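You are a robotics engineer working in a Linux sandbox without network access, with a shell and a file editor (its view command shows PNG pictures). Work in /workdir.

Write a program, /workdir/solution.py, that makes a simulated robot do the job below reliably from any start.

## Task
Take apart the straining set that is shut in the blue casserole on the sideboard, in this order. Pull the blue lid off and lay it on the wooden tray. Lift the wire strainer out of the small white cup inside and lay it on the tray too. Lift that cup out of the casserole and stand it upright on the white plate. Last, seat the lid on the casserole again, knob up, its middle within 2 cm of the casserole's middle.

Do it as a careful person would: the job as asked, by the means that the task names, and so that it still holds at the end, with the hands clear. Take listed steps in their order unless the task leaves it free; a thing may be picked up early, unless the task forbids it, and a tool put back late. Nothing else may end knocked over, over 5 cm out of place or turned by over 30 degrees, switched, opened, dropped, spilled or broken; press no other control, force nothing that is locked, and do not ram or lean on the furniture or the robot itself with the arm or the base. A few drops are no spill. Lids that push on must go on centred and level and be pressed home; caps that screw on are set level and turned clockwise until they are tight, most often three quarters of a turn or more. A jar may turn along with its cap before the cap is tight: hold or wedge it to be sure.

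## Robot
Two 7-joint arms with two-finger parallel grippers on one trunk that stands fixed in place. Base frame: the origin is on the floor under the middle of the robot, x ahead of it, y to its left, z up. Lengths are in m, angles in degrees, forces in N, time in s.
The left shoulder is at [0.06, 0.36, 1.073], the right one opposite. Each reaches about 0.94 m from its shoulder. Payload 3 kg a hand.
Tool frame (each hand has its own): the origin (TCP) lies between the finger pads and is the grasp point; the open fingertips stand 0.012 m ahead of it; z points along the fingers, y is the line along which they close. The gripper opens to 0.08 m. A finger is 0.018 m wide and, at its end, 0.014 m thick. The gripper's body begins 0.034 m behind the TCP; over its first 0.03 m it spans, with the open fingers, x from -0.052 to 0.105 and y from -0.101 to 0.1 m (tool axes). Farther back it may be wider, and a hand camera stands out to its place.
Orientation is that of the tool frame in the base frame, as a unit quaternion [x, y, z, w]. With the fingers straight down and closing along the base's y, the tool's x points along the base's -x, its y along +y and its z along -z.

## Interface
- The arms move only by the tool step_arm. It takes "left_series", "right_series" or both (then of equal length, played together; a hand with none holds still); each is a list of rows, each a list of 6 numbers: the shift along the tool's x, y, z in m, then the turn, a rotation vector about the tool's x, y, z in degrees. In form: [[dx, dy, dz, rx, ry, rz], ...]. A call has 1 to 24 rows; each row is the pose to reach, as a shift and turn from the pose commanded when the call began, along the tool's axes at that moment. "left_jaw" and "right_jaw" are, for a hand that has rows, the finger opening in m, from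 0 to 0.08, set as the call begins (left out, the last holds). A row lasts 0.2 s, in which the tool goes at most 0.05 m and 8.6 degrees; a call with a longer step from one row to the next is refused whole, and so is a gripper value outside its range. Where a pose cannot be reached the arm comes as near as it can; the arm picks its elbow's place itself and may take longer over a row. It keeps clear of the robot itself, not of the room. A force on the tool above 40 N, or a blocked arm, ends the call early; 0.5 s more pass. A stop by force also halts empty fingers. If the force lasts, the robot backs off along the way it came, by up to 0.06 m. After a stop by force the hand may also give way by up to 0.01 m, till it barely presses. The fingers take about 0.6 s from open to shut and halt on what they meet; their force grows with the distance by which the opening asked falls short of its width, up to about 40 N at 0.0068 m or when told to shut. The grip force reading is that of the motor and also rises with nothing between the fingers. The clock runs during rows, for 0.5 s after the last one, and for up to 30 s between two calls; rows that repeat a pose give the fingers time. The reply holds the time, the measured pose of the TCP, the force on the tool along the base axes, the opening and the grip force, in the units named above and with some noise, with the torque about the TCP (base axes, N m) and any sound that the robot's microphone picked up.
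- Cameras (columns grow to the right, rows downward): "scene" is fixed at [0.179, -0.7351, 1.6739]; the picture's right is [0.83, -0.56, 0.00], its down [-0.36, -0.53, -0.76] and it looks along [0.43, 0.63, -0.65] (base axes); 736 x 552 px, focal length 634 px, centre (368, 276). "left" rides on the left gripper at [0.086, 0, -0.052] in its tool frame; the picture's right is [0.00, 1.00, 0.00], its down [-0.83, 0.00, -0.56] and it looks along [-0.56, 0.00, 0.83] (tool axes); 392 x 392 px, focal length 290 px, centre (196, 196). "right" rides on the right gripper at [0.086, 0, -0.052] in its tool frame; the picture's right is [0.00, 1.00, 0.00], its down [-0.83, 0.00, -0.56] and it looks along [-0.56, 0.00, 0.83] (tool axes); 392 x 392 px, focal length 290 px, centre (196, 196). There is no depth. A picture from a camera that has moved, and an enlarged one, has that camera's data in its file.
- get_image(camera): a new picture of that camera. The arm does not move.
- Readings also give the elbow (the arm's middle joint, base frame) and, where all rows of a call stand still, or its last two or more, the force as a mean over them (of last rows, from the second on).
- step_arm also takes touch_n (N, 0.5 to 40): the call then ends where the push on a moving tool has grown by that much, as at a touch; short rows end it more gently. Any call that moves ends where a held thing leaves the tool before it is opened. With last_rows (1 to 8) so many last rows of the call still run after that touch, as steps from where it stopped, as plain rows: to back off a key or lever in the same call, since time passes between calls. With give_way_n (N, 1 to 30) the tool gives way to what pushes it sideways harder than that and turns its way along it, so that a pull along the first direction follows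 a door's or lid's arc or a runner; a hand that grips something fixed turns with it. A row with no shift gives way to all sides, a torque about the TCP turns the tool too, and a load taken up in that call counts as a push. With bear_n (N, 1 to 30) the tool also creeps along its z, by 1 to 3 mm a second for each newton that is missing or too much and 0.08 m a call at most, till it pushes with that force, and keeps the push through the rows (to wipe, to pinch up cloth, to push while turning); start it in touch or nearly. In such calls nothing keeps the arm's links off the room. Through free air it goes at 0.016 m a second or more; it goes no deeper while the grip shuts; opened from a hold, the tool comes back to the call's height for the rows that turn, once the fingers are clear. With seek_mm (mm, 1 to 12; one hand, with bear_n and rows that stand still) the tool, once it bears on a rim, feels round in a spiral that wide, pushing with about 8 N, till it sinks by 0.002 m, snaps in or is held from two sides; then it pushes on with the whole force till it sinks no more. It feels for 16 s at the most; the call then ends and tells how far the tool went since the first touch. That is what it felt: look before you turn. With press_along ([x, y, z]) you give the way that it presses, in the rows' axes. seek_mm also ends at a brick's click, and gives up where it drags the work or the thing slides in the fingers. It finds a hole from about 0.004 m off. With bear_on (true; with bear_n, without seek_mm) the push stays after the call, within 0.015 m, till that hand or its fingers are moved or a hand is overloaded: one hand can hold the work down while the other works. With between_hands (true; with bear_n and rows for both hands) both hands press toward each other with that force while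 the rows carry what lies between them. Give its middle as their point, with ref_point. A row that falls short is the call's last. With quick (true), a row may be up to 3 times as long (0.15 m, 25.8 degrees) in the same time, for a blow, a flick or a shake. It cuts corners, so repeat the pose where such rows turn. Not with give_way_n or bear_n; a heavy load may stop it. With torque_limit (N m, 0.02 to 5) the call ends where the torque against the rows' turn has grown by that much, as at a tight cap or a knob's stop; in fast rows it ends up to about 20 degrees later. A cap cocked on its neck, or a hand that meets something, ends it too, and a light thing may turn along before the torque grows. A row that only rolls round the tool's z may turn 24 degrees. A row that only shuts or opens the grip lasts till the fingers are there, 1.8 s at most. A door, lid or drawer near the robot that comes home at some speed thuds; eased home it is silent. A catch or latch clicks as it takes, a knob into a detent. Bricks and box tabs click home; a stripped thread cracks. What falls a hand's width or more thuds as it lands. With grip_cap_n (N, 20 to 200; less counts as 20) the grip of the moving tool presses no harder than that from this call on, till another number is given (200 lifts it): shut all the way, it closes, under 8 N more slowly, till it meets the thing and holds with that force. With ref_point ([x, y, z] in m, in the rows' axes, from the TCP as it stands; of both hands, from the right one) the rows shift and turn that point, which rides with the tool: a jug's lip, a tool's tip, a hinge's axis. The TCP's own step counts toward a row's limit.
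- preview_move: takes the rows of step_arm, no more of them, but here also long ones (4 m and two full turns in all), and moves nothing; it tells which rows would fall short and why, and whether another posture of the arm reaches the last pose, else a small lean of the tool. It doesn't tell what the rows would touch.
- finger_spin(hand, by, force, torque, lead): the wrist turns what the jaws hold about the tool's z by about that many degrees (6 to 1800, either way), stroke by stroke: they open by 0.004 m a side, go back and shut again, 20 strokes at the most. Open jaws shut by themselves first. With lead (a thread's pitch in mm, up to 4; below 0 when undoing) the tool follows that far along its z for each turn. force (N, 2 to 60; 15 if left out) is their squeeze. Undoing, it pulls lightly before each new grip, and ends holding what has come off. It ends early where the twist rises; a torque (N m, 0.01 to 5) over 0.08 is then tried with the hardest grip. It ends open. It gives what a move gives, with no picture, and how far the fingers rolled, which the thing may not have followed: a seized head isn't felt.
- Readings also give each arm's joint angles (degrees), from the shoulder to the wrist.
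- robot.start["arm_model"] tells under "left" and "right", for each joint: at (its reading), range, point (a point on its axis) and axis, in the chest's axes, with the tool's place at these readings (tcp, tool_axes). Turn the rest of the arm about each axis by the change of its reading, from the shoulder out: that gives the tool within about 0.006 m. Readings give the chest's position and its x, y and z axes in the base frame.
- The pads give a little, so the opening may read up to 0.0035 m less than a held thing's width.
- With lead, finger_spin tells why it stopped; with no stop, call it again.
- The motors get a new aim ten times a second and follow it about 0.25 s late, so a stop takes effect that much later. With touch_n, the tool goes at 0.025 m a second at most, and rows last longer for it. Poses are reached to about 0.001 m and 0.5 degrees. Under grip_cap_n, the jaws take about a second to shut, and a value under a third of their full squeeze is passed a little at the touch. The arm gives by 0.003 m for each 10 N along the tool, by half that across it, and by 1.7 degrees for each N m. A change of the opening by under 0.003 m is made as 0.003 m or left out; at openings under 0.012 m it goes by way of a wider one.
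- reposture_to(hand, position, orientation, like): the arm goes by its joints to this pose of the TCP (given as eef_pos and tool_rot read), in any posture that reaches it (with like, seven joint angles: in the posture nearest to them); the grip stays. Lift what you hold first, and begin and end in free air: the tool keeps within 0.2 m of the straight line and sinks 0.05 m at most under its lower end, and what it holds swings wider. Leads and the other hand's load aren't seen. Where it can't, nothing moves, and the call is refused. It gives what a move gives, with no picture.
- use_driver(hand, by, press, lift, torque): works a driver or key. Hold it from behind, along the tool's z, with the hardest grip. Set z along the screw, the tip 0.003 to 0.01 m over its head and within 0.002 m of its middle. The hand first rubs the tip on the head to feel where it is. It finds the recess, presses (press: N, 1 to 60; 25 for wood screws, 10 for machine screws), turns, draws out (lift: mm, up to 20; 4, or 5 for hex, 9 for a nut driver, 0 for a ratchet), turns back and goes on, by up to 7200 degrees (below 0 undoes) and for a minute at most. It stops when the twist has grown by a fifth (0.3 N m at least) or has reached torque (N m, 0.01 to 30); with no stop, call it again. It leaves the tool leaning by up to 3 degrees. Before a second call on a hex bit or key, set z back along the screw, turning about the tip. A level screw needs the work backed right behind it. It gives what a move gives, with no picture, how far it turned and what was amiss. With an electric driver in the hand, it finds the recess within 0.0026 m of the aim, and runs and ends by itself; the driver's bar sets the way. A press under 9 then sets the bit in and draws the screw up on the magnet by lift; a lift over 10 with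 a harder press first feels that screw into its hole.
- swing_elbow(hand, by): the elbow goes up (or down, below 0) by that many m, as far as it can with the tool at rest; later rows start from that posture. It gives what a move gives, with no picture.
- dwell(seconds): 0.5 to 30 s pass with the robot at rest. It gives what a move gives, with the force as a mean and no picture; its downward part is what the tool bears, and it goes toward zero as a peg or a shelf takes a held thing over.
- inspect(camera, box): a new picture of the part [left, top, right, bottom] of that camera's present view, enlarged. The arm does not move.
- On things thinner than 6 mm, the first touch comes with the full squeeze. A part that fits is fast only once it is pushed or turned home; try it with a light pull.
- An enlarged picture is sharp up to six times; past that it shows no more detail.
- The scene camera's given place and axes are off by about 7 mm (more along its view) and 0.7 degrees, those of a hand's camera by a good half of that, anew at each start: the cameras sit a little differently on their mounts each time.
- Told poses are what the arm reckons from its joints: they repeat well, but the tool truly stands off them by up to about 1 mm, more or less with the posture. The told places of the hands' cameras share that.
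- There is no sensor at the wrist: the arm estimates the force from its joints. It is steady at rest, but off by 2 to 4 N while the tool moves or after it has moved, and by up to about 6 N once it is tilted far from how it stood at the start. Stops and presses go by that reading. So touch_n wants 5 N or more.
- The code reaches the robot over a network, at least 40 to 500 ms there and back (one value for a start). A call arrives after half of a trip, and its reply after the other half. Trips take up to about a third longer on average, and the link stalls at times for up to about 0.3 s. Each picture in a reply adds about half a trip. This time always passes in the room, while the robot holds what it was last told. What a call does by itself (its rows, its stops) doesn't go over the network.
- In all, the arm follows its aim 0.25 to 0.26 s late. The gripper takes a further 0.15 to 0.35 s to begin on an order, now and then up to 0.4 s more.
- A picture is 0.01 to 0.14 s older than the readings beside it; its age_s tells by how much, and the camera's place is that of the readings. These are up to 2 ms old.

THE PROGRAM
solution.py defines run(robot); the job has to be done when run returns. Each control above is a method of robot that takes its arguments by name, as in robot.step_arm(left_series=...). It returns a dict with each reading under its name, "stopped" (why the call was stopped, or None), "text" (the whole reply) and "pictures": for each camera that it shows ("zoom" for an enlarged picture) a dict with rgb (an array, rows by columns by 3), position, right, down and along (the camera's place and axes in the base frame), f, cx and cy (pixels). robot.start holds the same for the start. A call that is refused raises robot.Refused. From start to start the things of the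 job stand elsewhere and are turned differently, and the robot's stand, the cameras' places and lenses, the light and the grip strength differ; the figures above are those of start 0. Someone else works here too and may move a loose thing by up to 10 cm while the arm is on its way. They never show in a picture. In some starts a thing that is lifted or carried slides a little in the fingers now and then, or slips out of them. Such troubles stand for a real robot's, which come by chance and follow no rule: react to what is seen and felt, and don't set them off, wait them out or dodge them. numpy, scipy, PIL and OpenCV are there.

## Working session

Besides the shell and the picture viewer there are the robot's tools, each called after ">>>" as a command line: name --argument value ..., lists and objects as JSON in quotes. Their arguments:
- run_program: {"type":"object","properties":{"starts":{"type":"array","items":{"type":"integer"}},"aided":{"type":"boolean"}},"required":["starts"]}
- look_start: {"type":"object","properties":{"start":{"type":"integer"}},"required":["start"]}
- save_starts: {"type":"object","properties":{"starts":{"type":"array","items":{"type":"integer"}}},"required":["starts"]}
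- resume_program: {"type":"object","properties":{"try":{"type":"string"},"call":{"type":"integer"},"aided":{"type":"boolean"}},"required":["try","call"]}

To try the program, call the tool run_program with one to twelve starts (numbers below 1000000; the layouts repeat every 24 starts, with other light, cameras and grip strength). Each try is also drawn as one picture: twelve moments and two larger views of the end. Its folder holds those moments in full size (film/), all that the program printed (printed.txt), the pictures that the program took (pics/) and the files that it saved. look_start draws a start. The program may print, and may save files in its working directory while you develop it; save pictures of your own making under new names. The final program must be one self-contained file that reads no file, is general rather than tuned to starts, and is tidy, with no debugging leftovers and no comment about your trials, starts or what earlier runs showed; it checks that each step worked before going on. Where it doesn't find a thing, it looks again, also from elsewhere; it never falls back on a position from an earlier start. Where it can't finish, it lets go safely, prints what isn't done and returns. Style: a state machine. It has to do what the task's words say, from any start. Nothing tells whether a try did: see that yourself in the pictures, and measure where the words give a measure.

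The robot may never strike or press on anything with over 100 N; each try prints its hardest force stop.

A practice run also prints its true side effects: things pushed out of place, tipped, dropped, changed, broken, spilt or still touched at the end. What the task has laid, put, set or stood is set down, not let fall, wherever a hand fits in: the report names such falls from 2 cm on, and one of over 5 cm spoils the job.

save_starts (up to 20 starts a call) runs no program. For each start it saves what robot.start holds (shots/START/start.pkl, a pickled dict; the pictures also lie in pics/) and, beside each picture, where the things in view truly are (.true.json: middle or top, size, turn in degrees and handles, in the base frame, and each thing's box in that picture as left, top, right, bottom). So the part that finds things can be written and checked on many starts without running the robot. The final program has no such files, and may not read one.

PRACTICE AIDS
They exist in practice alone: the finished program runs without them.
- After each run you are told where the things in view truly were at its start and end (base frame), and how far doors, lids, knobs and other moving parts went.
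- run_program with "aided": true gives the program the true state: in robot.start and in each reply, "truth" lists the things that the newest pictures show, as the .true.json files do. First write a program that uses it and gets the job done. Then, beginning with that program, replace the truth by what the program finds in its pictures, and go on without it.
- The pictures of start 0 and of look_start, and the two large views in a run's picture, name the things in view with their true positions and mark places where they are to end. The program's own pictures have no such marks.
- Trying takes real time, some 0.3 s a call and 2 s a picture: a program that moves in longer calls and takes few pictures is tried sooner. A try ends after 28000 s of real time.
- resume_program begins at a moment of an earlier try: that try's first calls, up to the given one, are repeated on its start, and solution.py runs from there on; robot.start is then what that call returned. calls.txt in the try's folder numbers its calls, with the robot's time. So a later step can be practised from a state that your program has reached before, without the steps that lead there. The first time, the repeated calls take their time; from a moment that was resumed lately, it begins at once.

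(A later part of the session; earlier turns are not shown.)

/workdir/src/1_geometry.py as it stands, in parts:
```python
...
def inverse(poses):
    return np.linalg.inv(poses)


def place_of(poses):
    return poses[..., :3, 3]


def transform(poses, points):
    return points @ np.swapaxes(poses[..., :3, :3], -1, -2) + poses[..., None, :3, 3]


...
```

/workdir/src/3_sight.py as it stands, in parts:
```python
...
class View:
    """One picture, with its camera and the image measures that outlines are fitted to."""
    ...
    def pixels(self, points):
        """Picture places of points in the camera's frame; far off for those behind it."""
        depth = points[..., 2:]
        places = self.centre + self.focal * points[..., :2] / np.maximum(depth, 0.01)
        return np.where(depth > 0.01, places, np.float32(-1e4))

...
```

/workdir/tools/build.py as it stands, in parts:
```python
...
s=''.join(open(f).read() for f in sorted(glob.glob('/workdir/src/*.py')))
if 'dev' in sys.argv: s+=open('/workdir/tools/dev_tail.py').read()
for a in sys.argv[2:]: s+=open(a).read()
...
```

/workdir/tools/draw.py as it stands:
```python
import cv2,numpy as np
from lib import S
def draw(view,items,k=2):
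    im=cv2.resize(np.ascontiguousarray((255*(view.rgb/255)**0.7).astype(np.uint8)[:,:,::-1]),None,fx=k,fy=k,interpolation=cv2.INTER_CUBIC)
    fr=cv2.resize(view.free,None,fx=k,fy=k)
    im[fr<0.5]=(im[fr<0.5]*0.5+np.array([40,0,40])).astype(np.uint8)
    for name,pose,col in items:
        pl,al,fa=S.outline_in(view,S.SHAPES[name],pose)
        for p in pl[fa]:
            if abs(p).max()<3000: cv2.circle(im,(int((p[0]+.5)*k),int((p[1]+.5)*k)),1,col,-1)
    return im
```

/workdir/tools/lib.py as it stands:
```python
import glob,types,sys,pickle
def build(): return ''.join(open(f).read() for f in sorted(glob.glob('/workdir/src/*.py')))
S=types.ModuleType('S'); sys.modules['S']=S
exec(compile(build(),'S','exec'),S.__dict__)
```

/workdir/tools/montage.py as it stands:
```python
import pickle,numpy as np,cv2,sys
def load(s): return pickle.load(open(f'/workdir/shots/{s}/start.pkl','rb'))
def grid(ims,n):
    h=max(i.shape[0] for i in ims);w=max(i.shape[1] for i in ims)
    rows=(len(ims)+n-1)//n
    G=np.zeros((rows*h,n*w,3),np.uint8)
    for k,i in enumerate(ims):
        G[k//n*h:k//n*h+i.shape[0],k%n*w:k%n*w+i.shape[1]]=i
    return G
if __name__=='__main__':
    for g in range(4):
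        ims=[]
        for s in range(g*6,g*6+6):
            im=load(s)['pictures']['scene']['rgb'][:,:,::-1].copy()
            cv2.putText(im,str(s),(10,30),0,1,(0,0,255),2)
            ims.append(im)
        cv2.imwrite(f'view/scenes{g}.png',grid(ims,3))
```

```bash
cd /workdir && free -m; cat /sys/fs/cgroup/memory.max 2>/dev/null; ulimit -a | grep -i mem; tail -3 runs/006_start1/calls.txt; cat > tools/short.sh <<'E'
#!/bin/bash
grep -v "get_image" $1/log.txt | sed -e "s/{'sliding': True}/slide/; s/() //; s/{} //; s/ J6,7//; s/'//g" | cut -c1-${2:-250}
E
chmod +x tools/short.sh; tools/short.sh runs/006_start4 | awk '/== LOOK/{f=1} f' | head -150
```

```text
               total        used        free      shared  buff/cache   available
Mem:            3984         332        3596          13         274        3652
Swap:              0           0           0
max locked memory           (kbytes, -l) 8192
max memory size             (kbytes, -m) unlimited
virtual memory              (kbytes, -v) unlimited
185 369.6 s get_image
186 371.6 s step_arm
187 371.9 s get_image
== LOOK lay the lid on the tray t=39
  #30 t45.6 right rows 12 pos [0.3079, -0.3282, 1.2516] F [0.7, -0.4, 0.1] w 0.0800 g 0 [86.6, -51.7] 
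  #31 t48.6 left rows 11 pos [0.648, 0.0914, 1.1297] F [-0.5, 1.4, -0.1] w 0.0800 g 0 [81.7, -52.2] 
  #33 t51.3 left rows 8 pos [0.6136, 0.0636, 1.1294] F [1.4, 1.8, 0.1] w 0.0800 g 0 [84.0, -1.1] 
  #35 t54.0 left rows 8 pos [0.6109, 0.0203, 1.1298] F [0.1, 1.3, 1.3] w 0.0800 g 0 [82.9, 47.8] 
  LOCATE lid views [16, 17, 18] r 0.12 -> ok [0.6599 0.0393 0.9334 | 0.0 -0.2 -0.0] score 1.58 sup 0.99 seen 3.00 true [0.66, 0.04, 0.954] [0.924, 0.985] tilt 0 err -0.1 -0.7 0.3s
  plan right cost 0.0 hold [0.0000 0.0000 0.0420 | 180.0 0.0 180.0] grasp [0.6598 0.0393 0.9754 | -150.0 0.1 -179.9] release [0.7391 -0.3156 0.8805 | -173.5 0.0 -180.0] rest [0.7391 -0.3156 0.8385 | 6.5 0.0 0.0]
== GRASP lay the lid on the tray t=54
  #37 t61.1 left rows 13 pos [0.2905, 0.3157, 1.2522] F [-0.7, 2.8, -0.3] w 0.0800 g 0 [88.1, -27.9] 
  #38 t62.9 right rows 5 {right_jaw: 0.076} pos [0.3087, -0.3283, 1.2516] F [-0.2, -2.3, 0.0] w 0.0762 g 0 [86.5, -51.6] 
  #39 t66.6 right rows 15 pos [0.6611, 0.0387, 1.0047] F [-0.3, -0.3, 0.6] w 0.0762 g 0 [70.0, 15.7] 
  #40 t67.5 right rows 1 pos [0.6599, 0.039, 1.0056] F [-0.1, -0.5, -0.2] w 0.0762 g 0 [69.6, 15.7] 
  LOCATE lid views [19] r 0.02 slide -> ok [0.6609 0.0394 0.9334 | 0.0 -0.2 -0.0] score 0.95 sup 0.67 seen 0.32 true [0.66, 0.04, 0.954] [0.924, 0.985] tilt 0 err 0.9 -0.6 0.1s
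  #42 t70.2 right rows 7 {touch_n: 7.0} pos [0.6588, 0.039, 0.9756] F [1.1, -0.8, 0.6] w 0.0762 g 0 [66.2, 15.9] 
  #43 t72.5 right rows 5 {right_jaw: 0.0} pos [0.6587, 0.0392, 0.9759] F [0.2, -1.0, 3.2] w 0.0403 g 38 [65.8, 15.7] 
  #44 t73.9 right rows 3 pos [0.6605, 0.0395, 1.0038] F [0.7, -1.1, -12.0] w 0.0403 g 39 [69.9, 15.3] 
== CARRY lay the lid on the tray t=74
  #45 t77.7 right rows 15 pos [0.7403, -0.3162, 1.0073] F [-0.2, -0.6, -12.3] w 0.0403 g 38 [63.7, 5.9] 
  #46 t78.6 right rows 1 pos [0.7395, -0.315, 1.0055] F [0.6, -0.7, -11.5] w 0.0403 g 38 [63.5, 6.5] 
  LOCATE lid views [20, 21, 22] r 0.00 -> ok [0.7423 -0.3155 0.9573 | 6.6 -0.2 0.2] score 1.27 sup 0.90 seen 1.58 true [0.741, -0.315, 0.982] [0.951, 1.012] tilt 0 err 1.3 -0.5 0.2s
  LOCATE tray views [20, 21, 22] r 0.12 slide -> ok [0.6710 -0.3247 0.8200 | 6.5 0.0 0.0] score 1.63 sup 0.63 seen 1.08 true [0.669, -0.324, 0.851] [0.82, 0.882] tilt 0 err 2.0 -0.7 0.3s
  #50 t83.7 right rows 1 pos [0.7361, -0.315, 1.0047] F [0.7, -0.5, -12.8] w 0.0403 g 39 [63.1, 7.0] 
  LOCATE lid views [23, 24, 25] r 0.00 -> ok [0.7388 -0.3156 0.9559 | 6.0 -0.3 0.5] score 1.28 sup 0.89 seen 1.58 true [0.737, -0.315, 0.981] [0.95, 1.012] tilt 0 err 1.8 -0.6 0.2s
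  LOCATE tray views [23, 24, 25] r 0.12 slide -> ok [0.6708 -0.3239 0.8200 | 6.8 0.0 0.0] score 1.63 sup 0.62 seen 1.07 true [0.669, -0.324, 0.851] [0.82, 0.882] tilt 0 err 1.8 0.1 0.3s
  plan right cost 0.0 hold [-0.0025 0.0010 0.0482 | 179.9 -0.2 -179.5] grasp [0.6598 0.0393 0.9754 | -150.0 0.1 -179.9] release [0.7365 -0.3149 0.8867 | -173.5 -0.2 -179.5] rest [0.7391 -0.3156 0.8385 | 6.5 0.0 0.0]
== SET_DOWN lay the lid on the tray t=84
  #54 t90.9 right rows 24 {touch_n: 7.0} pos [0.7362, -0.315, 0.8868] F [0.1, -0.8, -10.5] w 0.0403 g 38 [50.7, 9.0] 
  #55 t92.0 right rows 2 pos [0.7364, -0.3152, 0.8848] F [0.5, -0.6, -10.4] w 0.0403 g 39 [50.5, 9.0] 
  #56 t93.2 right rows 2 pos [0.7364, -0.3144, 0.8837] F [0.4, -1.1, -10.1] w 0.0403 g 38 [50.5, 9.1] 
  #57 t94.3 right rows 2 pos [0.7367, -0.3144, 0.8827] F [-0.4, -1.0, -6.8] w 0.0403 g 39 [50.2, 9.0] 
  #58 t95.5 right rows 2 pos [0.7359, -0.3144, 0.8827] F [0.8, -2.1, -6.1] w 0.0403 g 38 [50.2, 9.0] 
  #59 t96.6 right rows 2 pos [0.7358, -0.3144, 0.8827] F [-1.2, -1.6, 0.2] w 0.0403 g 39 [50.2, 9.0] 
  #60 t97.8 right rows 2 pos [0.7358, -0.3144, 0.8827] F [-0.7, -2.2, 3.9] w 0.0403 g 39 [50.2, 9.0] 
  #61 t101.2 right rows 5 {right_jaw: 0.076} pos [0.7348, -0.3147, 0.8828] F [0.2, -0.7, 1.0] w 0.0762 g 0 [50.3, 8.9] 
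  #62 t102.9 right rows 5 pos [0.7358, -0.3142, 0.9999] F [-0.7, 0.0, -0.9] w 0.0762 g 0 [62.7, 6.1] 
  #63 t104.0 right rows 1 pos [0.7351, -0.3141, 1.0054] F [0.1, -0.6, 0.1] w 0.0762 g 0 [63.2, 5.6] 
== CHECK lay the lid on the tray t=104
  #64 t104.9 left rows 1 pos [0.2965, 0.3189, 1.2522] F [-2.1, 1.0, 0.7] w 0.0800 g 0 [87.1, -25.1] 
  #65 t106.7 right rows 5 {right_jaw: 0.08} pos [0.735, -0.3141, 1.0053] F [0.3, -0.8, 0.2] w 0.0800 g 0 [63.2, 5.6] 
  #66 t109.0 right rows 8 pos [0.702, -0.2772, 1.0311] F [1.3, -1.3, 0.4] w 0.0800 g 0 [68.2, 55.2] 
  #68 t111.8 right rows 8 pos [0.6864, -0.3188, 1.0303] F [0.1, 0.0, 0.7] w 0.0800 g 0 [71.5, 6.1] 
  #70 t114.6 right rows 8 pos [0.7072, -0.3572, 1.0303] F [0.1, 0.4, -0.4] w 0.0800 g 0 [70.7, -41.7] 
  LOCATE lid views [26, 27, 28] r 0.12 -> ok [0.7359 -0.3146 0.8382 | 0.0 -0.3 0.1] score 1.63 sup 0.98 seen 3.00 true [0.736, -0.314, 0.859] [0.829, 0.889] tilt 0 err -0.1 -0.6 0.4s
  layout {lid: [0.7359 -0.3146 0.8382 | 0.0 -0.3 0.1], casserole: [0.6599 0.0393 0.9310 | 0.0 0.0 0.0], plate: [0.7507 0.3948 0.8400 | 0.0 0.0 0.0], tray: [0.6696 -0.3236 0.8200 | 6.5 0.0 0.0], cup: [0.6599 0.0393 0.8755 | 0.0 0.0 0.0], strainer: [0.
== LOOK lay the strainer on the tray t=115
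  #72 t118.6 right rows 12 pos [0.3079, -0.327, 1.2539] F [0.0, -0.5, 0.3] w 0.0800 g 0 [92.5, -63.4] 
  #73 t122.6 left rows 12 pos [0.649, 0.0912, 1.0724] F [-1.3, -0.6, 0.5] w 0.0800 g 0 [74.1, -58.6] 
  #75 t126.0 left rows 8 pos [0.6134, 0.0639, 1.0722] F [0.4, 0.5, 2.3] w 0.0800 g 0 [77.6, -8.5] 
  #77 t128.7 left rows 8 pos [0.6108, 0.0191, 1.0713] F [-1.6, 2.6, 0.2] w 0.0800 g 0 [77.1, 39.7] 
  LOCATE strainer views [29, 30, 31] r 0.12 -> ok [0.6151 -0.0006 0.9070 | 90.5 22.1 -3.4] score 1.02 sup 0.74 seen 3.00 true [0.615, 0.044, 0.89] [0.854, 0.925] tilt 8 err 0.1 -44.6 1.9s
  LOCATE casserole views [29, 30, 31] r 0.12 slide -> ok [0.6590 0.0396 0.9310 | 0.0 0.0 0.0] score 0.79 sup 0.94 seen 2.76 true [0.66, 0.04, 0.876] [0.82, 0.931] tilt 0 err -1.0 -0.4 0.3s
  LOCATE cup views [29, 30, 31] r 0.12 slide -> ok [0.6158 0.0382 0.8720 | 0.0 0.0 0.0] score 0.50 sup 0.62 seen 3.00 true [0.615, 0.04, 0.849] [0.826, 0.872] tilt 0 err 0.8 -1.8 0.1s
  plan right cost 2.2 hold [0.0580 0.0000 0.0030 | 180.0 24.0 180.0] grasp [0.6144 0.0543 0.8880 | -98.9 0.1 158.2] release [0.5770 -0.3419 0.8524 | -93.5 11.0 -180.0] rest [0.5735 -0.3990 0.8625 | 86.5 13.0 0.0]
== GRASP lay the strainer on the tray t=129
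  #79 t135.4 left rows 13 pos [0.2918, 0.3157, 1.2514] F [0.4, 2.4, 0.7] w 0.0800 g 0 [93.5, -12.0] 
  #80 t137.9 right rows 5 {right_jaw: 0.032} pos [0.3082, -0.3275, 1.253] F [0.8, -0.3, 0.3] w 0.0326 g 0 [92.4, -63.3] 
  #81 t141.4 right rows 14 pos [0.6139, 0.0545, 1.0046] F [1.1, -0.8, 0.9] w 0.0326 g 0 [90.3, -35.8] 
  LOCATE strainer views [32] r 0.02 slide -> ok [0.6126 -0.0001 0.9070 | 88.7 22.0 -4.1] score 1.05 sup 0.77 seen 0.87 true [0.615, 0.044, 0.89] [0.854, 0.925] tilt 8 err -2.4 -44.1 0.1s
  #83 t147.1 right rows 24 {touch_n: 7.0} pos [0.6139, 0.0549, 0.9076] F [1.9, -1.2, 0.9] w 0.0326 g 0 [80.0, -36.1] STOP stopped in row 22 (right hand): the force on the tool changed by as much as was asked; the commanded pose now lies on the rows l
     extra {stopped in row 22 (right hand): "the force on the tool changed by as much as was asked; the commanded pose now lies on the rows line, as far along as the tool got"}
  #84 t148.7 right rows 4 {touch_n: 7.0} pos [0.6146, 0.0536, 0.8887] F [0.6, -0.7, 1.4] w 0.0326 g 0 [78.2, -36.4] 
  #85 t151.0 right rows 5 {right_jaw: 0.0} pos [0.6146, 0.0536, 0.8887] F [0.6, -0.9, 1.0] w 0.0166 g 39 [78.9, -36.5] 
  #86 t154.2 right rows 12 pos [0.6143, 0.0542, 1.005] F [1.4, -0.7, -1.1] w 0.0166 g 40 [89.6, -35.5] 
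== CARRY lay the strainer on the tray t=154
  #87 t158.1 right rows 16 pos [0.5775, -0.3422, 1.0065] F [0.9, -0.3, 0.7] w 0.0163 g 39 [51.4, -97.0] 
  #88 t159.0 right rows 1 pos [0.5775, -0.3414, 1.0047] F [-0.1, -0.9, 0.2] w 0.0163 g 39 [51.3, -97.1] 
  LOCATE strainer views [33, 34, 35] r 0.00 -> MISS [0.5689 -0.3970 1.0076 | 82.9 12.0 -3.3] score 0.44 sup 0.68 seen 0.73 true [0.577, -0.351, 1.004] [0.968, 1.04] tilt 25 err -8.1 -46.0 153.2s
  LOCATE tray views [33, 34, 35] r 0.12 slide -> ok [0.6704 -0.3236 0.8200 | 6.8 0.0 0.0] score 1.70 sup 0.80 seen 0.99 true [0.669, -0.324, 0.851] [0.82, 0.882] tilt 0 err 1.4 0.4 0.4s
  plan right cost 2.2 hold [0.0580 0.0000 0.0030 | 180.0 24.0 180.0] grasp [0.6144 0.0543 0.8880 | -98.9 0.1 158.2] release [0.5770 -0.3419 0.8524 | -93.5 11.0 -180.0] rest [0.5735 -0.3990 0.8625 | 86.5 13.0 0.0]
== SET_DOWN lay the strainer on the tray t=159
  #92 t197.1 right rows 24 {touch_n: 7.0} pos [0.5767, -0.3411, 0.8868] F [1.1, -0.9, 1.7] w 0.0163 g 39 [33.1, -84.5] 
  #93 t199.5 right rows 7 {touch_n: 7.0} pos [0.5768, -0.3414, 0.8563] F [0.5, -2.2, 0.7] w 0.0160 g 39 [29.6, -81.9] STOP stopped in row 7 (right hand): the force on the tool changed by as much as was asked; the commanded pose now lies on the rows l
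     extra {stopped in row 7 (right hand): "the force on the tool changed by as much as was asked; the commanded pose now lies on the rows line, as far along as the tool got"}
  #94 t200.7 right rows 2 pos [0.5769, -0.3414, 0.8564] F [-0.3, -1.9, 3.7] w 0.0160 g 39 [29.6, -81.9] 
  #95 t202.8 right rows 5 {right_jaw: 0.032} pos [0.577, -0.3413, 0.8545] F [0.1, -1.2, 0.6] w 0.0320 g 0 [29.4, -81.7] 
  #96 t205.3 right rows 7 pos [0.5766, -0.3415, 1.0053] F [-0.4, -0.9, -0.9] w 0.0320 g 0 [51.3, -97.4] 
== CHECK lay the strainer on the tray t=205
  #97 t206.5 left rows 2 pos [0.2782, 0.3087, 1.2517] F [0.5, 3.2, -0.3] w 0.0800 g 0 [95.9, -16.2] 
  #98 t208.8 right rows 5 {right_jaw: 0.08} pos [0.5774, -0.3421, 1.0054] F [-0.3, -0.5, -0.2] w 0.0797 g 0 [51.4, -97.5] 
  #99 t213.8 right rows 21 pos [0.5427, -0.3558, 1.063] F [0.7, -0.7, 0.1] w 0.0797 g 0 [70.0, 33.1] 
  #101 t216.7 right rows 8 pos [0.5212, -0.3944, 1.062] F [0.7, -0.6, -0.2] w 0.0797 g 0 [69.4, -13.9] 
  #103 t219.5 right rows 8 pos [0.5365, -0.4363, 1.0632] F [-0.1, -0.8, 0.2] w 0.0797 g 0 [64.0, -59.2] 
  LOCATE strainer views [36, 37, 38] r 0.12 -> ok [0.5949 -0.3954 0.8659 | 110.7 13.2 -2.0] score 1.05 sup 0.94 seen 3.00 true [0.58, -0.352, 0.853] [0.827, 0.878] tilt 3 err 14.9 -43.4 1.8s
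  LOCATE lid views [36, 37, 38] r 0.12 slide -> ok [0.7358 -0.3141 0.8382 | 0.0 -0.3 0.1] score 1.38 sup 0.95 seen 2.19 true [0.736, -0.314, 0.859] [0.829, 0.889] tilt 0 err -0.2 -0.1 0.2s
  layout {lid: [0.7358 -0.3141 0.8382 | 0.0 -0.3 0.1], casserole: [0.6590 0.0396 0.9310 | 0.0 0.0 0.0], plate: [0.7507 0.3948 0.8400 | 0.0 0.0 0.0], tray: [0.6696 -0.3236 0.8200 | 6.5 0.0 0.0], cup: [0.6158 0.0382 0.8720 | 0.0 0.0 0.0], strainer: [0.
== LOOK stand the cup on the plate t=220
  #105 t224.3 right rows 8 pos [0.305, -0.3256, 1.2527] F [1.5, -1.2, -0.3] w 0.0797 g 0 [99.3, -74.7] 
  #106 t227.3 left rows 11 pos [0.6066, 0.0921, 1.0669] F [-2.2, 1.1, 2.8] w 0.0800 g 0 [79.1, -31.1] 
  #108 t230.1 left rows 8 pos [0.5702, 0.064, 1.0691] F [0.6, 1.3, 1.3] w 0.0800 g 0 [76.7, 15.5] 
  #110 t232.8 left rows 8 pos [0.5657, 0.0203, 1.0679] F [1.1, 1.7, 0.7] w 0.0800 g 0 [73.4, 68.2] 
  LOCATE cup views [39, 40, 41] r 0.12 -> ok [0.6144 0.0389 0.8738 | 0.0 0.4 1.4] score 0.71 sup 0.94 seen 3.00 true [0.615, 0.04, 0.849] [0.826, 0.872] tilt 0 err -0.6 -1.1 0.2s
  LOCATE casserole views [39, 40, 41] r 0.12 slide -> ok [0.6613 0.0383 0.9310 | 0.0 0.0 0.0] score 0.74 sup 0.76 seen 2.44 true [0.66, 0.04, 0.876] [0.82, 0.931] tilt 0 err 1.3 -1.7 0.2s
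  plan left cost 2.5 hold [0.0425 0.0000 -0.0040 | -90.0 -18.0 180.0] grasp [0.6532 0.0217 0.8691 | -113.7 -16.8 179.0] release [0.7182 0.3674 0.8690 | 130.0 -18.0 180.0] rest [0.7507 0.3948 0.8730 | -140.0 0.0 0.0]
== GRASP stand the cup on the plate t=233
  #112 t235.4 right rows 2 pos [0.2932, -0.3169, 1.2527] F [0.7, -1.6, 0.9] w 0.0797 g 0 [101.3, -79.3] 
  #113 t237.9 left rows 5 {left_jaw: 0.03} pos [0.5656, 0.0201, 1.0679] F [0.5, 2.1, 0.7] w 0.0304 g 0 [73.4, 68.0] 
  #114 t240.2 left rows 7 pos [0.6531, 0.0221, 1.0039] F [-1.5, 0.6, -0.9] w 0.0304 g 0 [63.6, 105.3] 
  #115 t241.2 left rows 1 pos [0.6534, 0.0215, 1.0057] F [-1.4, 1.3, -0.7] w 0.0304 g 0 [63.2, 105.3] 
  LOCATE cup views [42] r 0.02 slide -> ok [0.6144 0.0376 0.8738 | 0.0 0.4 1.4] score 0.78 sup 0.69 seen 1.00 true [0.615, 0.04, 0.849] [0.826, 0.872] tilt 0 err -0.6 -2.4 0.1s
  #117 t247.2 left rows 24 {touch_n: 7.0} pos [0.653, 0.0218, 0.8889] F [0.2, 0.7, -0.7] w 0.0304 g 0 [52.9, 106.7] 
  #118 t248.7 left rows 4 {touch_n: 7.0} pos [0.6539, 0.0218, 0.8689] F [0.2, 1.7, 1.7] w 0.0304 g 0 [52.2, 107.8] 
  #119 t250.9 left rows 5 {left_jaw: 0.0} pos [0.6539, 0.0221, 0.8697] F [2.1, 2.2, 3.7] w 0.0051 g 39 [53.0, 107.7] 
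  #120 t254.4 left rows 14 pos [0.6528, 0.022, 1.0039] F [-0.6, 1.2, -3.9] w 0.0048 g 39 [63.9, 107.5] 
== CARRY stand the cup on the plate t=254
  #121 t258.8 left rows 18 pos [0.717, 0.3675, 1.006] F [-0.1, -2.5, -1.4] w 0.0048 g 39 [96.1, -22.6] 
  #122 t259.8 left rows 1 pos [0.7184, 0.3673, 1.0053] F [0.8, -1.9, -0.1] w 0.0048 g 39 [95.3, -22.3] 
  LOCATE cup views [43, 44, 45] r 0.00 -> ok [0.7481 0.3922 1.0034 | -139.7 -7.7 -5.8] score 0.35 sup 0.80 seen 0.42 true [0.748, 0.394, 0.983] [0.956, 1.01] tilt 4 err 0.1 -1.8 0.1s
  LOCATE plate views [43, 44, 45] r 0.12 slide -> ok [0.7519 0.3936 0.8400 | 0.0 0.0 0.0] score 2.09 sup 0.92 seen 2.22 true [0.752, 0.395, 0.83] [0.82, 0.841] tilt 0 err -0.1 -1.4 0.2s
  #126 t263.0 left rows 5 pos [0.7374, 0.3583, 1.0051] F [-1.5, -0.7, -0.4] w 0.0048 g 39 [91.0, 6.7] 
  LOCATE cup views [46, 47, 48] r 0.00 -> ok [0.7474 0.3948 1.0106 | -110.3 1.2 -3.8] score 0.41 sup 0.53 seen 0.35 true [0.752, 0.399, 0.988] [0.96, 1.017] tilt 5 err -4.6 -4.2 0.1s
  LOCATE plate views [46, 47, 48] r 0.12 slide -> ok [0.7517 0.3957 0.8400 | 0.0 0.0 0.0] score 2.09 sup 0.88 seen 2.27 true [0.752, 0.395, 0.83] [0.82, 0.841] tilt 0 err -0.3 0.7 0.3s
  #130 t265.7 left rows 2 pos [0.7482, 0.3574, 1.0049] F [-1.6, -0.2, -2.6] w 0.0048 g 39 [87.8, 16.0] 
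  LOCATE cup views [49, 50, 51] r 0.00 -> MISS [0.7500 0.3988 1.0082 | -99.9 4.3 -1.9] score 0.43 sup 0.46 seen 0.50 true [0.756, 0.399, 0.987] [0.958, 1.016] tilt 7 err -6.0 -0.2 0.1s
  LOCATE plate views [49, 50, 51] r 0.12 slide -> ok [0.7514 0.3955 0.8400 | 0.0 0.0 0.0] score 2.14 sup 0.87 seen 2.25 true [0.752, 0.395, 0.83] [0.82, 0.841] tilt 0 err -0.6 0.5 0.3s
  plan left cost 2.5 hold [0.0378 0.0036 -0.0045 | -88.0 -8.4 173.3] grasp [0.6532 0.0217 0.8691 | -113.7 -16.8 179.0] release [0.7477 0.3569 0.8685 | 172.0 -8.4 173.3] rest [0.7507 0.3948 0.8730 | -100.0 0.0 0.0]
== SET_DOWN stand the cup on the plate t=266
  #134 t272.9 left rows 24 {touch_n: 7.0} pos [0.7466, 0.3572, 0.8876] F [-0.7, -2.2, -0.2] w 0.0048 g 39 [78.5, 20.0] 
  #135 t274.6 left rows 4 {touch_n: 7.0} pos [0.7478, 0.3562, 0.8694] F [0.2, 0.2, 0.5] w 0.0048 g 39 [77.2, 20.4] 
  #136 t275.8 left rows 2 pos [0.7479, 0.3564, 0.8693] F [0.4, 0.2, 3.2] w 0.0048 g 39 [77.5, 20.4] 
  #137 t278.3 left rows 5 {left_jaw: 0.03} pos [0.7475, 0.3564, 0.8694] F [-0.3, 0.8, 0.3] w 0.0298 g 0 [77.3, 20.4] 
  #138 t280.3 left rows 6 pos [0.7478, 0.3571, 1.003] F [-0.5, 1.2, 0.0] w 0.0298 g 0 [89.0, 16.6] 
== CHECK stand the cup on the plate t=280
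  #139 t282.9 left rows 5 {left_jaw: 0.08} pos [0.7476, 0.3567, 1.0028] F [-0.9, 1.4, 1.2] w 0.0800 g 0 [89.1, 16.7] 
  #140 t284.9 left rows 6 pos [0.7319, 0.4155, 1.075] F [-1.2, -0.5, -0.6] w 0.0800 g 0 [100.0, -27.5] 
  #142 t287.7 left rows 8 pos [0.6744, 0.3905, 1.063] F [-1.3, 1.2, 1.0] w 0.0800 g 0 [74.2, 24.8] 
  #144 t290.4 left rows 8 pos [0.7194, 0.3527, 1.0698] F [-1.6, 0.0, 0.8] w 0.0800 g 0 [80.5, 70.8] 
  LOCATE cup views [52, 53, 54] r 0.12 -> ok [0.7585 0.3982 0.8689 | 0.0 1.1 -1.4] score 0.73 sup 0.99 seen 3.00 true [0.757, 0.399, 0.847] [0.824, 0.87] tilt 0 err 1.5 -0.8 0.2s
  LOCATE plate views [52, 53, 54] r 0.12 slide -> ok [0.7518 0.3943 0.8400 | 0.0 0.0 0.0] score 2.26 sup 1.00 seen 3.00 true [0.752, 0.395, 0.83] [0.82, 0.841] tilt 0 err -0.2 -0.7 0.2s
  layout {lid: [0.7358 -0.3141 0.8382 | 0.0 -0.3 0.1], casserole: [0.6613 0.0383 0.9310 | 0.0 0.0 0.0], plate: [0.7518 0.3943 0.8400 | 0.0 0.0 0.0], tray: [0.6696 -0.3236 0.8200 | 6.5 0.0 0.0], cup: [0.7585 0.3982 0.8689 | 0.0 1.1 -1.4], strainer: [0
== LOOK seat the lid on the casserole t=290
  #146 t292.4 right rows 2 pos [0.3083, -0.3284, 1.2523] F [-0.6, -0.7, 0.3] w 0.0797 g 0 [98.1, -71.7] 
  #147 t296.9 left rows 19 pos [0.6501, 0.0895, 1.1273] F [-0.4, 1.0, -0.8] w 0.0800 g 0 [97.0, -27.8] 
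  #149 t299.7 left rows 8 pos [0.615, 0.0628, 1.127] F [0.8, 0.6, 0.0] w 0.0800 g 0 [93.5, 22.8] 
  #151 t302.4 left rows 8 pos [0.6126, 0.0183, 1.127] F [0.4, 0.9, 0.0] w 0.0800 g 0 [87.3, 71.4] 
  LOCATE casserole views [55, 56, 57] r 0.12 -> ok [0.6616 0.0392 0.9310 | 0.0 0.0 0.0] score 0.80 sup 0.67 seen 3.00 true [0.66, 0.04, 0.876] [0.82, 0.931] tilt 0 err 1.6 -0.8 0.3s
  LOCATE lid views [55, 56, 57] r 0.12 slide -> ok [0.7375 -0.3152 0.8382 | 0.0 -0.3 0.1] score 1.20 sup 0.95 seen 1.36 true [0.736, -0.314, 0.859] [0.829, 0.889] tilt 0 err 1.5 -1.2 0.3s
  #153 t306.8 left rows 12 pos [0.2965, 0.3197, 1.2518] F [0.7, 1.3, -0.9] w 0.0800 g 0 [100.2, 2.2] 
  #154 t310.3 right rows 14 pos [0.7022, -0.2772, 1.036] F [0.9, -1.9, -0.1] w 0.0797 g 0 [84.1, 26.3] 
  #156 t313.1 right rows 8 pos [0.6851, -0.3182, 1.0341] F [0.7, -0.2, 0.5] w 0.0797 g 0 [79.8, -23.1] 
  #158 t315.8 right rows 8 pos [0.7069, -0.3582, 1.0339] F [-1.6, -0.2, -0.7] w 0.0797 g 0 [74.4, -70.4] 
  LOCATE lid views [58, 59, 60] r 0.12 -> ok [0.7358 -0.3146 0.8381 | -0.3 -0.2 0.1] score 1.63 sup 0.98 seen 3.00 true [0.736, -0.314, 0.859] [0.829, 0.889] tilt 0 err -0.2 -0.6 0.4s
  plan right cost 0.0 hold [0.0000 0.0000 0.0420 | 180.0 0.0 180.0] grasp [0.7357 -0.3147 0.8801 | 179.7 0.2 179.9] release [0.6616 0.0392 0.9755 | -150.0 0.0 -180.0] rest [0.6616 0.0392 0.9335 | 30.0 0.0 0.0]
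== GRASP seat the lid on the casserole t=316
  #160 t318.0 left rows 3 pos [0.3147, 0.3362, 1.2526] F [-1.8, 0.7, 1.8] w 0.0800 g 0 [98.2, 10.7] 
  #161 t319.7 right rows 5 {right_jaw: 0.076} pos [0.7066, -0.3581, 1.0341] F [-0.8, -0.7, -1.3] w 0.0755 g 0 [74.3, -70.2] 
  #162 t322.1 right rows 8 pos [0.7349, -0.3148, 1.0051] F [0.1, -1.7, -0.6] w 0.0755 g 0 [72.9, -19.9] 
  LOCATE lid views [61] r 0.02 slide -> ok [0.7358 -0.3152 0.8381 | -0.3 -0.2 0.1] score 1.55 sup 0.97 seen 0.77 true [0.736, -0.314, 0.859] [0.829, 0.889] tilt 0 err -0.2 -1.2 0.1s
  #164 t328.1 right rows 24 {touch_n: 7.0} pos [0.7359, -0.3148, 0.89] F [0.1, -0.8, 0.5] w 0.0755 g 0 [61.9, -23.6] 
  #165 t329.3 right rows 2 {touch_n: 7.0} pos [0.7361, -0.314, 0.8807] F [0.7, -0.3, 1.5] w 0.0755 g 0 [61.9, -23.1] 
  #166 t331.4 right rows 5 {right_jaw: 0.0} pos [0.736, -0.3138, 0.8804] F [0.7, -0.3, 1.3] w 0.0403 g 39 [61.9, -23.1] 
```

```bash
cd /workdir && tools/short.sh runs/006_start4 | awk '/#166 /{f=1} f' | grep -E "LOCATE (cass|lid views \[[0-9, ]*\] r 0.00)|STOP|TROUBLE|text" | head -30; tools/short.sh runs/006_start4 | grep -B8 -A14 "held thing left" | head -40;  cat > tools/showloc.py <<'E'
"""showloc.py run idx... : draw locate records"""
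import sys,pickle; sys.path.insert(0,'/workdir/tools')
from lib import S; from S import *
from draw import draw
from montage import grid as G
def load(run): return pickle.load(open(f'/workdir/runs/{run}/rec.pkl','rb'))
def views_of(R,L):
    V=[]
    for i,f in zip(L['views'],L['free']):
        d=R['views'][i]; v=View(d['camera'],d['picture'],dict(L['mounts']))
        v.free=np.unpackbits(f)[:v.free.size].reshape(v.free.shape).astype(np.float32); v.index=i; V.append(v)
    return V
if __name__=='__main__':
    ims=[]
    for a in sys.argv[1:]:
        if '_start' in a: R=load(a); continue
        name,first=a.split(':')
        L=[L for L in R['locates'] if L['name']==name and L['views'][0]==int(first)][-1]
        for v in views_of(R,L):
            k=2
            im=draw(v,[(name,L['pose'],(0,0,255))],k)
            if v.camera=='scene':
                c=v.pixels(transform(inverse(v.pose),place_of(L['pose'])[None]))[0]*k
                x,y=int(np.clip(c[0]-392,0,im.shape[1]-784)),int(np.clip(c[1]-392,0,im.shape[0]-784)); im=im[y:y+784,x:x+784].copy()
            im=cv2.resize(im,(620,620),interpolation=cv2.INTER_AREA)
            cv2.putText(im,f'{name} {v.index} {v.camera}',(5,18),0,.6,(0,255,255),1); ims.append(im)
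    cv2.imwrite('/workdir/view/m.png',G(ims,3))
E
python3 tools/showloc.py 006_start4 strainer:33 casserole:62 cup:43
```

```text
  LOCATE lid views [62, 63, 64] r 0.00 -> ok [0.6636 0.0414 0.9489 | 30.7 -3.2 -6.7] score 1.33 sup 0.71 seen 1.50 true [0.662, 0.039, 0.984] [0.953, 1.015] tilt 0 err 1.6 2.4 0.2s
  LOCATE casserole views [62, 63, 64] r 0.12 slide -> MISS [0.6244 -0.1522 0.9310 | 0.0 0.0 0.0] score 0.02 sup 0.32 seen 1.00 true [0.66, 0.04, 0.876] [0.82, 0.931] tilt 0 err -35.6 -192.2 0.2s
!! TROUBLE carry Trouble(the casserole is not to be seen)
  LOCATE casserole views [65, 66, 67] r 0.12 -> ok [0.6617 0.0395 0.9310 | 0.0 0.0 0.0] score 0.80 sup 0.68 seen 3.00 true [0.66, 0.04, 0.876] [0.82, 0.931] tilt 0 err 1.7 -0.5 0.3s
  LOCATE lid views [72, 73, 74] r 0.00 -> ok [0.6612 0.0461 0.9518 | 30.8 -2.1 -6.5] score 1.32 sup 0.72 seen 1.46 true [0.663, 0.04, 0.985] [0.954, 1.016] tilt 0 err -1.8 6.1 0.2s
  LOCATE casserole views [72, 73, 74] r 0.12 slide -> MISS [0.5929 -0.1907 0.9310 | 0.0 0.0 0.0] score 0.09 sup 0.29 seen 1.17 true [0.66, 0.04, 0.876] [0.82, 0.931] tilt 0 err -67.1 -230.7 0.2s
!! TROUBLE carry Trouble(the casserole is not to be seen)
  LOCATE casserole views [75, 76, 77] r 0.12 -> ok [0.6618 0.0395 0.9310 | 0.0 0.0 0.0] score 0.79 sup 0.66 seen 3.00 true [0.66, 0.04, 0.876] [0.82, 0.931] tilt 0 err 1.8 -0.5 0.3s
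  LOCATE lid views [82, 83, 84] r 0.00 -> ok [0.6642 0.0406 0.9480 | 30.6 -2.0 -7.8] score 1.32 sup 0.73 seen 1.51 true [0.663, 0.04, 0.984] [0.953, 1.015] tilt 1 err 1.2 0.6 0.2s
  LOCATE casserole views [82, 83, 84] r 0.12 slide -> MISS [0.6578 0.0428 0.9310 | 0.0 0.0 0.0] score 0.02 sup 0.58 seen 1.53 true [0.66, 0.04, 0.876] [0.82, 0.931] tilt 0 err -2.2 2.8 0.2s
!! TROUBLE carry Trouble(the casserole is not to be seen)
  #245 t490.5 right rows 2 {touch_n: 7.0} pos [0.7357, -0.3161, 0.8807] F [0.9, 0.4, -11.1] w 0.0403 g 39 [58.8, -21.7] STOP stopped in row 2 (right hand): the force on the tool changed by as much as was asked; the commanded pose now lies on the rows
  LOCATE casserole views [85, 86, 87] r 0.12 -> ok [0.6617 0.0395 0.9310 | 0.0 0.0 0.0] score 0.80 sup 0.68 seen 3.00 true [0.66, 0.04, 0.876] [0.82, 0.931] tilt 0 err 1.7 -0.5 0.2s
  #270 t539.9 right rows 13 pos [0.7364, -0.3161, 0.9701] F [0.7, -1.1, -1.0] w 0.0000 g 28 [69.2, -21.2] STOP stopped in row 10 (right hand): the held thing left the tool; the commanded pose is now the measured one
!! TROUBLE grasp Trouble(the right hand was stopped: stopped in row 10 (right hand): the held thing left the tool; the commanded pose is now the measured one)
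  LOCATE casserole views [92, 93, 94] r 0.12 -> ok [0.6615 0.0396 0.9310 | 0.0 0.0 0.0] score 0.80 sup 0.69 seen 3.00 true [0.66, 0.04, 0.876] [0.82, 0.931] tilt 0 err 1.5 -0.4 0.2s
  LOCATE lid views [99, 100, 101] r 0.00 -> ok [0.6624 0.0424 0.9497 | 30.8 -2.9 -6.6] score 1.33 sup 0.74 seen 1.49 true [0.662, 0.04, 0.984] [0.953, 1.015] tilt 0 err 0.4 2.4 0.2s
  LOCATE casserole views [99, 100, 101] r 0.12 slide -> MISS [0.6576 0.0422 0.9310 | 0.0 0.0 0.0] score 0.02 sup 0.61 seen 1.51 true [0.66, 0.04, 0.876] [0.82, 0.931] tilt 0 err -2.4 2.2 0.2s
!! TROUBLE carry Trouble(the casserole is not to be seen)
  LOCATE casserole views [102, 103, 104] r 0.12 -> ok [0.6616 0.0394 0.9310 | 0.0 0.0 0.0] score 0.80 sup 0.68 seen 3.00 true [0.66, 0.04, 0.876] [0.82, 0.931] tilt 0 err 1.6 -0.6 0.3s
  LOCATE lid views [109, 110, 111] r 0.00 -> ok [0.6611 0.0409 0.9467 | 29.7 1.0 -5.8] score 1.36 sup 0.83 seen 1.50 true [0.662, 0.04, 0.975] [0.943, 1.007] tilt 1 err -0.9 0.9 0.2s
  LOCATE casserole views [109, 110, 111] r 0.12 slide -> MISS [0.6648 0.0408 0.9310 | 0.0 0.0 0.0] score 0.01 sup 0.67 seen 1.51 true [0.66, 0.04, 0.876] [0.82, 0.931] tilt 0 err 4.8 0.8 0.2s
!! TROUBLE carry Trouble(the casserole is not to be seen)
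  #336 t674.6 right rows 24 {touch_n: 7.0} pos [0.7364, -0.3181, 0.8896] F [0.9, -2.4, -9.9] w 0.0403 g 39 [61.7, -23.3] STOP stopped in row 24 (right hand): the force on the tool changed by as much as was asked; the commanded pose now lies on the ro
  LOCATE casserole views [112, 113, 114] r 0.12 -> ok [0.6614 0.0392 0.9310 | 0.0 0.0 0.0] score 0.80 sup 0.69 seen 3.00 true [0.66, 0.04, 0.876] [0.82, 0.931] tilt 0 err 1.4 -0.8 0.3s
  LOCATE lid views [119, 120, 121] r 0.00 -> ok [0.6606 0.0403 0.9501 | 30.2 1.2 -9.0] score 1.31 sup 0.79 seen 1.50 true [0.661, 0.04, 0.985] [0.954, 1.017] tilt 1 err -0.4 0.3 0.2s
  LOCATE casserole views [119, 120, 121] r 0.12 slide -> MISS [0.6578 0.0422 0.9310 | 0.0 0.0 0.0] score 0.03 sup 0.59 seen 1.54 true [0.66, 0.04, 0.876] [0.82, 0.931] tilt 0 err -2.2 2.2 0.2s
!! TROUBLE carry Trouble(the casserole is not to be seen)
== GRASP seat the lid on the casserole t=521
  #263 t523.5 left rows 3 pos [0.3149, 0.3354, 1.2527] F [-1.0, 2.5, 1.6] w 0.0800 g 0 [98.4, 11.0] 
  #264 t525.2 right rows 5 {right_jaw: 0.076} pos [0.6921, -0.3798, 1.0713] F [0.6, -0.9, -0.5] w 0.0762 g 0 [76.0, -71.1] 
  #265 t527.7 right rows 8 pos [0.7357, -0.3155, 1.0052] F [0.1, -1.3, 0.6] w 0.0762 g 0 [72.8, -19.6] 
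  LOCATE lid views [91] r 0.02 slide -> ok [0.7353 -0.3162 0.8382 | 0.0 -0.2 0.1] score 1.55 sup 0.97 seen 0.77 true [0.737, -0.316, 0.859] [0.829, 0.889] tilt 0 err -1.7 -0.2 0.0s
  #267 t533.7 right rows 24 {touch_n: 7.0} pos [0.7367, -0.3158, 0.8854] F [0.3, -0.5, 0.5] w 0.0762 g 0 [62.3, -24.1] 
  #268 t534.8 right rows 2 {touch_n: 7.0} pos [0.7353, -0.3157, 0.8802] F [0.4, -0.1, 0.4] w 0.0762 g 0 [61.8, -24.3] 
  #269 t537.4 right rows 5 {right_jaw: 0.0} pos [0.7356, -0.3156, 0.8801] F [0.4, -0.2, 0.5] w 0.0403 g 38 [61.8, -24.3] 
  #270 t539.9 right rows 13 pos [0.7364, -0.3161, 0.9701] F [0.7, -1.1, -1.0] w 0.0000 g 28 [69.2, -21.2] STOP stopped in row 10 (right hand): the held thing left the tool; the commanded pose is now the measured one
     extra {stopped in row 10 (right hand): the held thing left the tool; the commanded pose is now the measured one}
!! TROUBLE grasp Trouble(the right hand was stopped: stopped in row 10 (right hand): the held thing left the tool; the commanded pose is now the measured one)
== RECOVER seat the lid on the casserole t=540
  #271 t542.2 right rows 5 {right_jaw: 0.076} pos [0.7365, -0.3162, 0.9704] F [1.1, -1.1, -1.1] w 0.0765 g 0 [69.3, -21.2] 
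  #272 t543.4 right rows 2 pos [0.7364, -0.3158, 1.0047] F [0.0, -1.1, -1.0] w 0.0765 g 0 [72.6, -20.2] 
== LOOK seat the lid on the casserole t=543
  #273 t546.9 right rows 13 pos [0.3084, -0.3287, 1.251] F [1.2, -0.1, -0.2] w 0.0765 g 0 [98.9, -73.3] 
  #274 t549.8 left rows 11 pos [0.6512, 0.0918, 1.1286] F [-1.3, 0.1, 0.7] w 0.0800 g 0 [97.0, -28.1] 
  #276 t552.6 left rows 8 pos [0.6154, 0.064, 1.1264] F [-0.9, 1.9, 0.6] w 0.0800 g 0 [93.0, 22.3] 
  #278 t555.3 left rows 8 pos [0.6135, 0.0196, 1.1267] F [0.9, -0.1, 0.2] w 0.0800 g 0 [87.2, 71.0] 
  LOCATE casserole views [92, 93, 94] r 0.12 -> ok [0.6615 0.0396 0.9310 | 0.0 0.0 0.0] score 0.80 sup 0.69 seen 3.00 true [0.66, 0.04, 0.876] [0.82, 0.931] tilt 0 err 1.5 -0.4 0.2s
  #280 t559.2 left rows 12 pos [0.2956, 0.3193, 1.2519] F [-0.1, 3.2, -0.3] w 0.0800 g 0 [99.9, 2.1] 
  #281 t561.0 right rows 5 {right_jaw: 0.08} pos [0.3079, -0.3291, 1.2513] F [0.1, -1.6, 0.1] w 0.0800 g 0 [99.0, -73.2] 
  #282 t565.3 right rows 14 pos [0.6996, -0.277, 1.1248] F [0.6, -0.7, 1.2] w 0.0800 g 0 [94.2, 28.7] 
  #284 t568.7 right rows 8 pos [0.684, -0.3194, 1.125] F [0.1, -0.3, -0.6] w 0.0800 g 0 [91.4, -20.6] 
  #286 t571.5 right rows 8 pos [0.7056, -0.3579, 1.1235] F [-0.9, -0.7, 0.1] w 0.0800 g 0 [84.8, -69.3] 
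```

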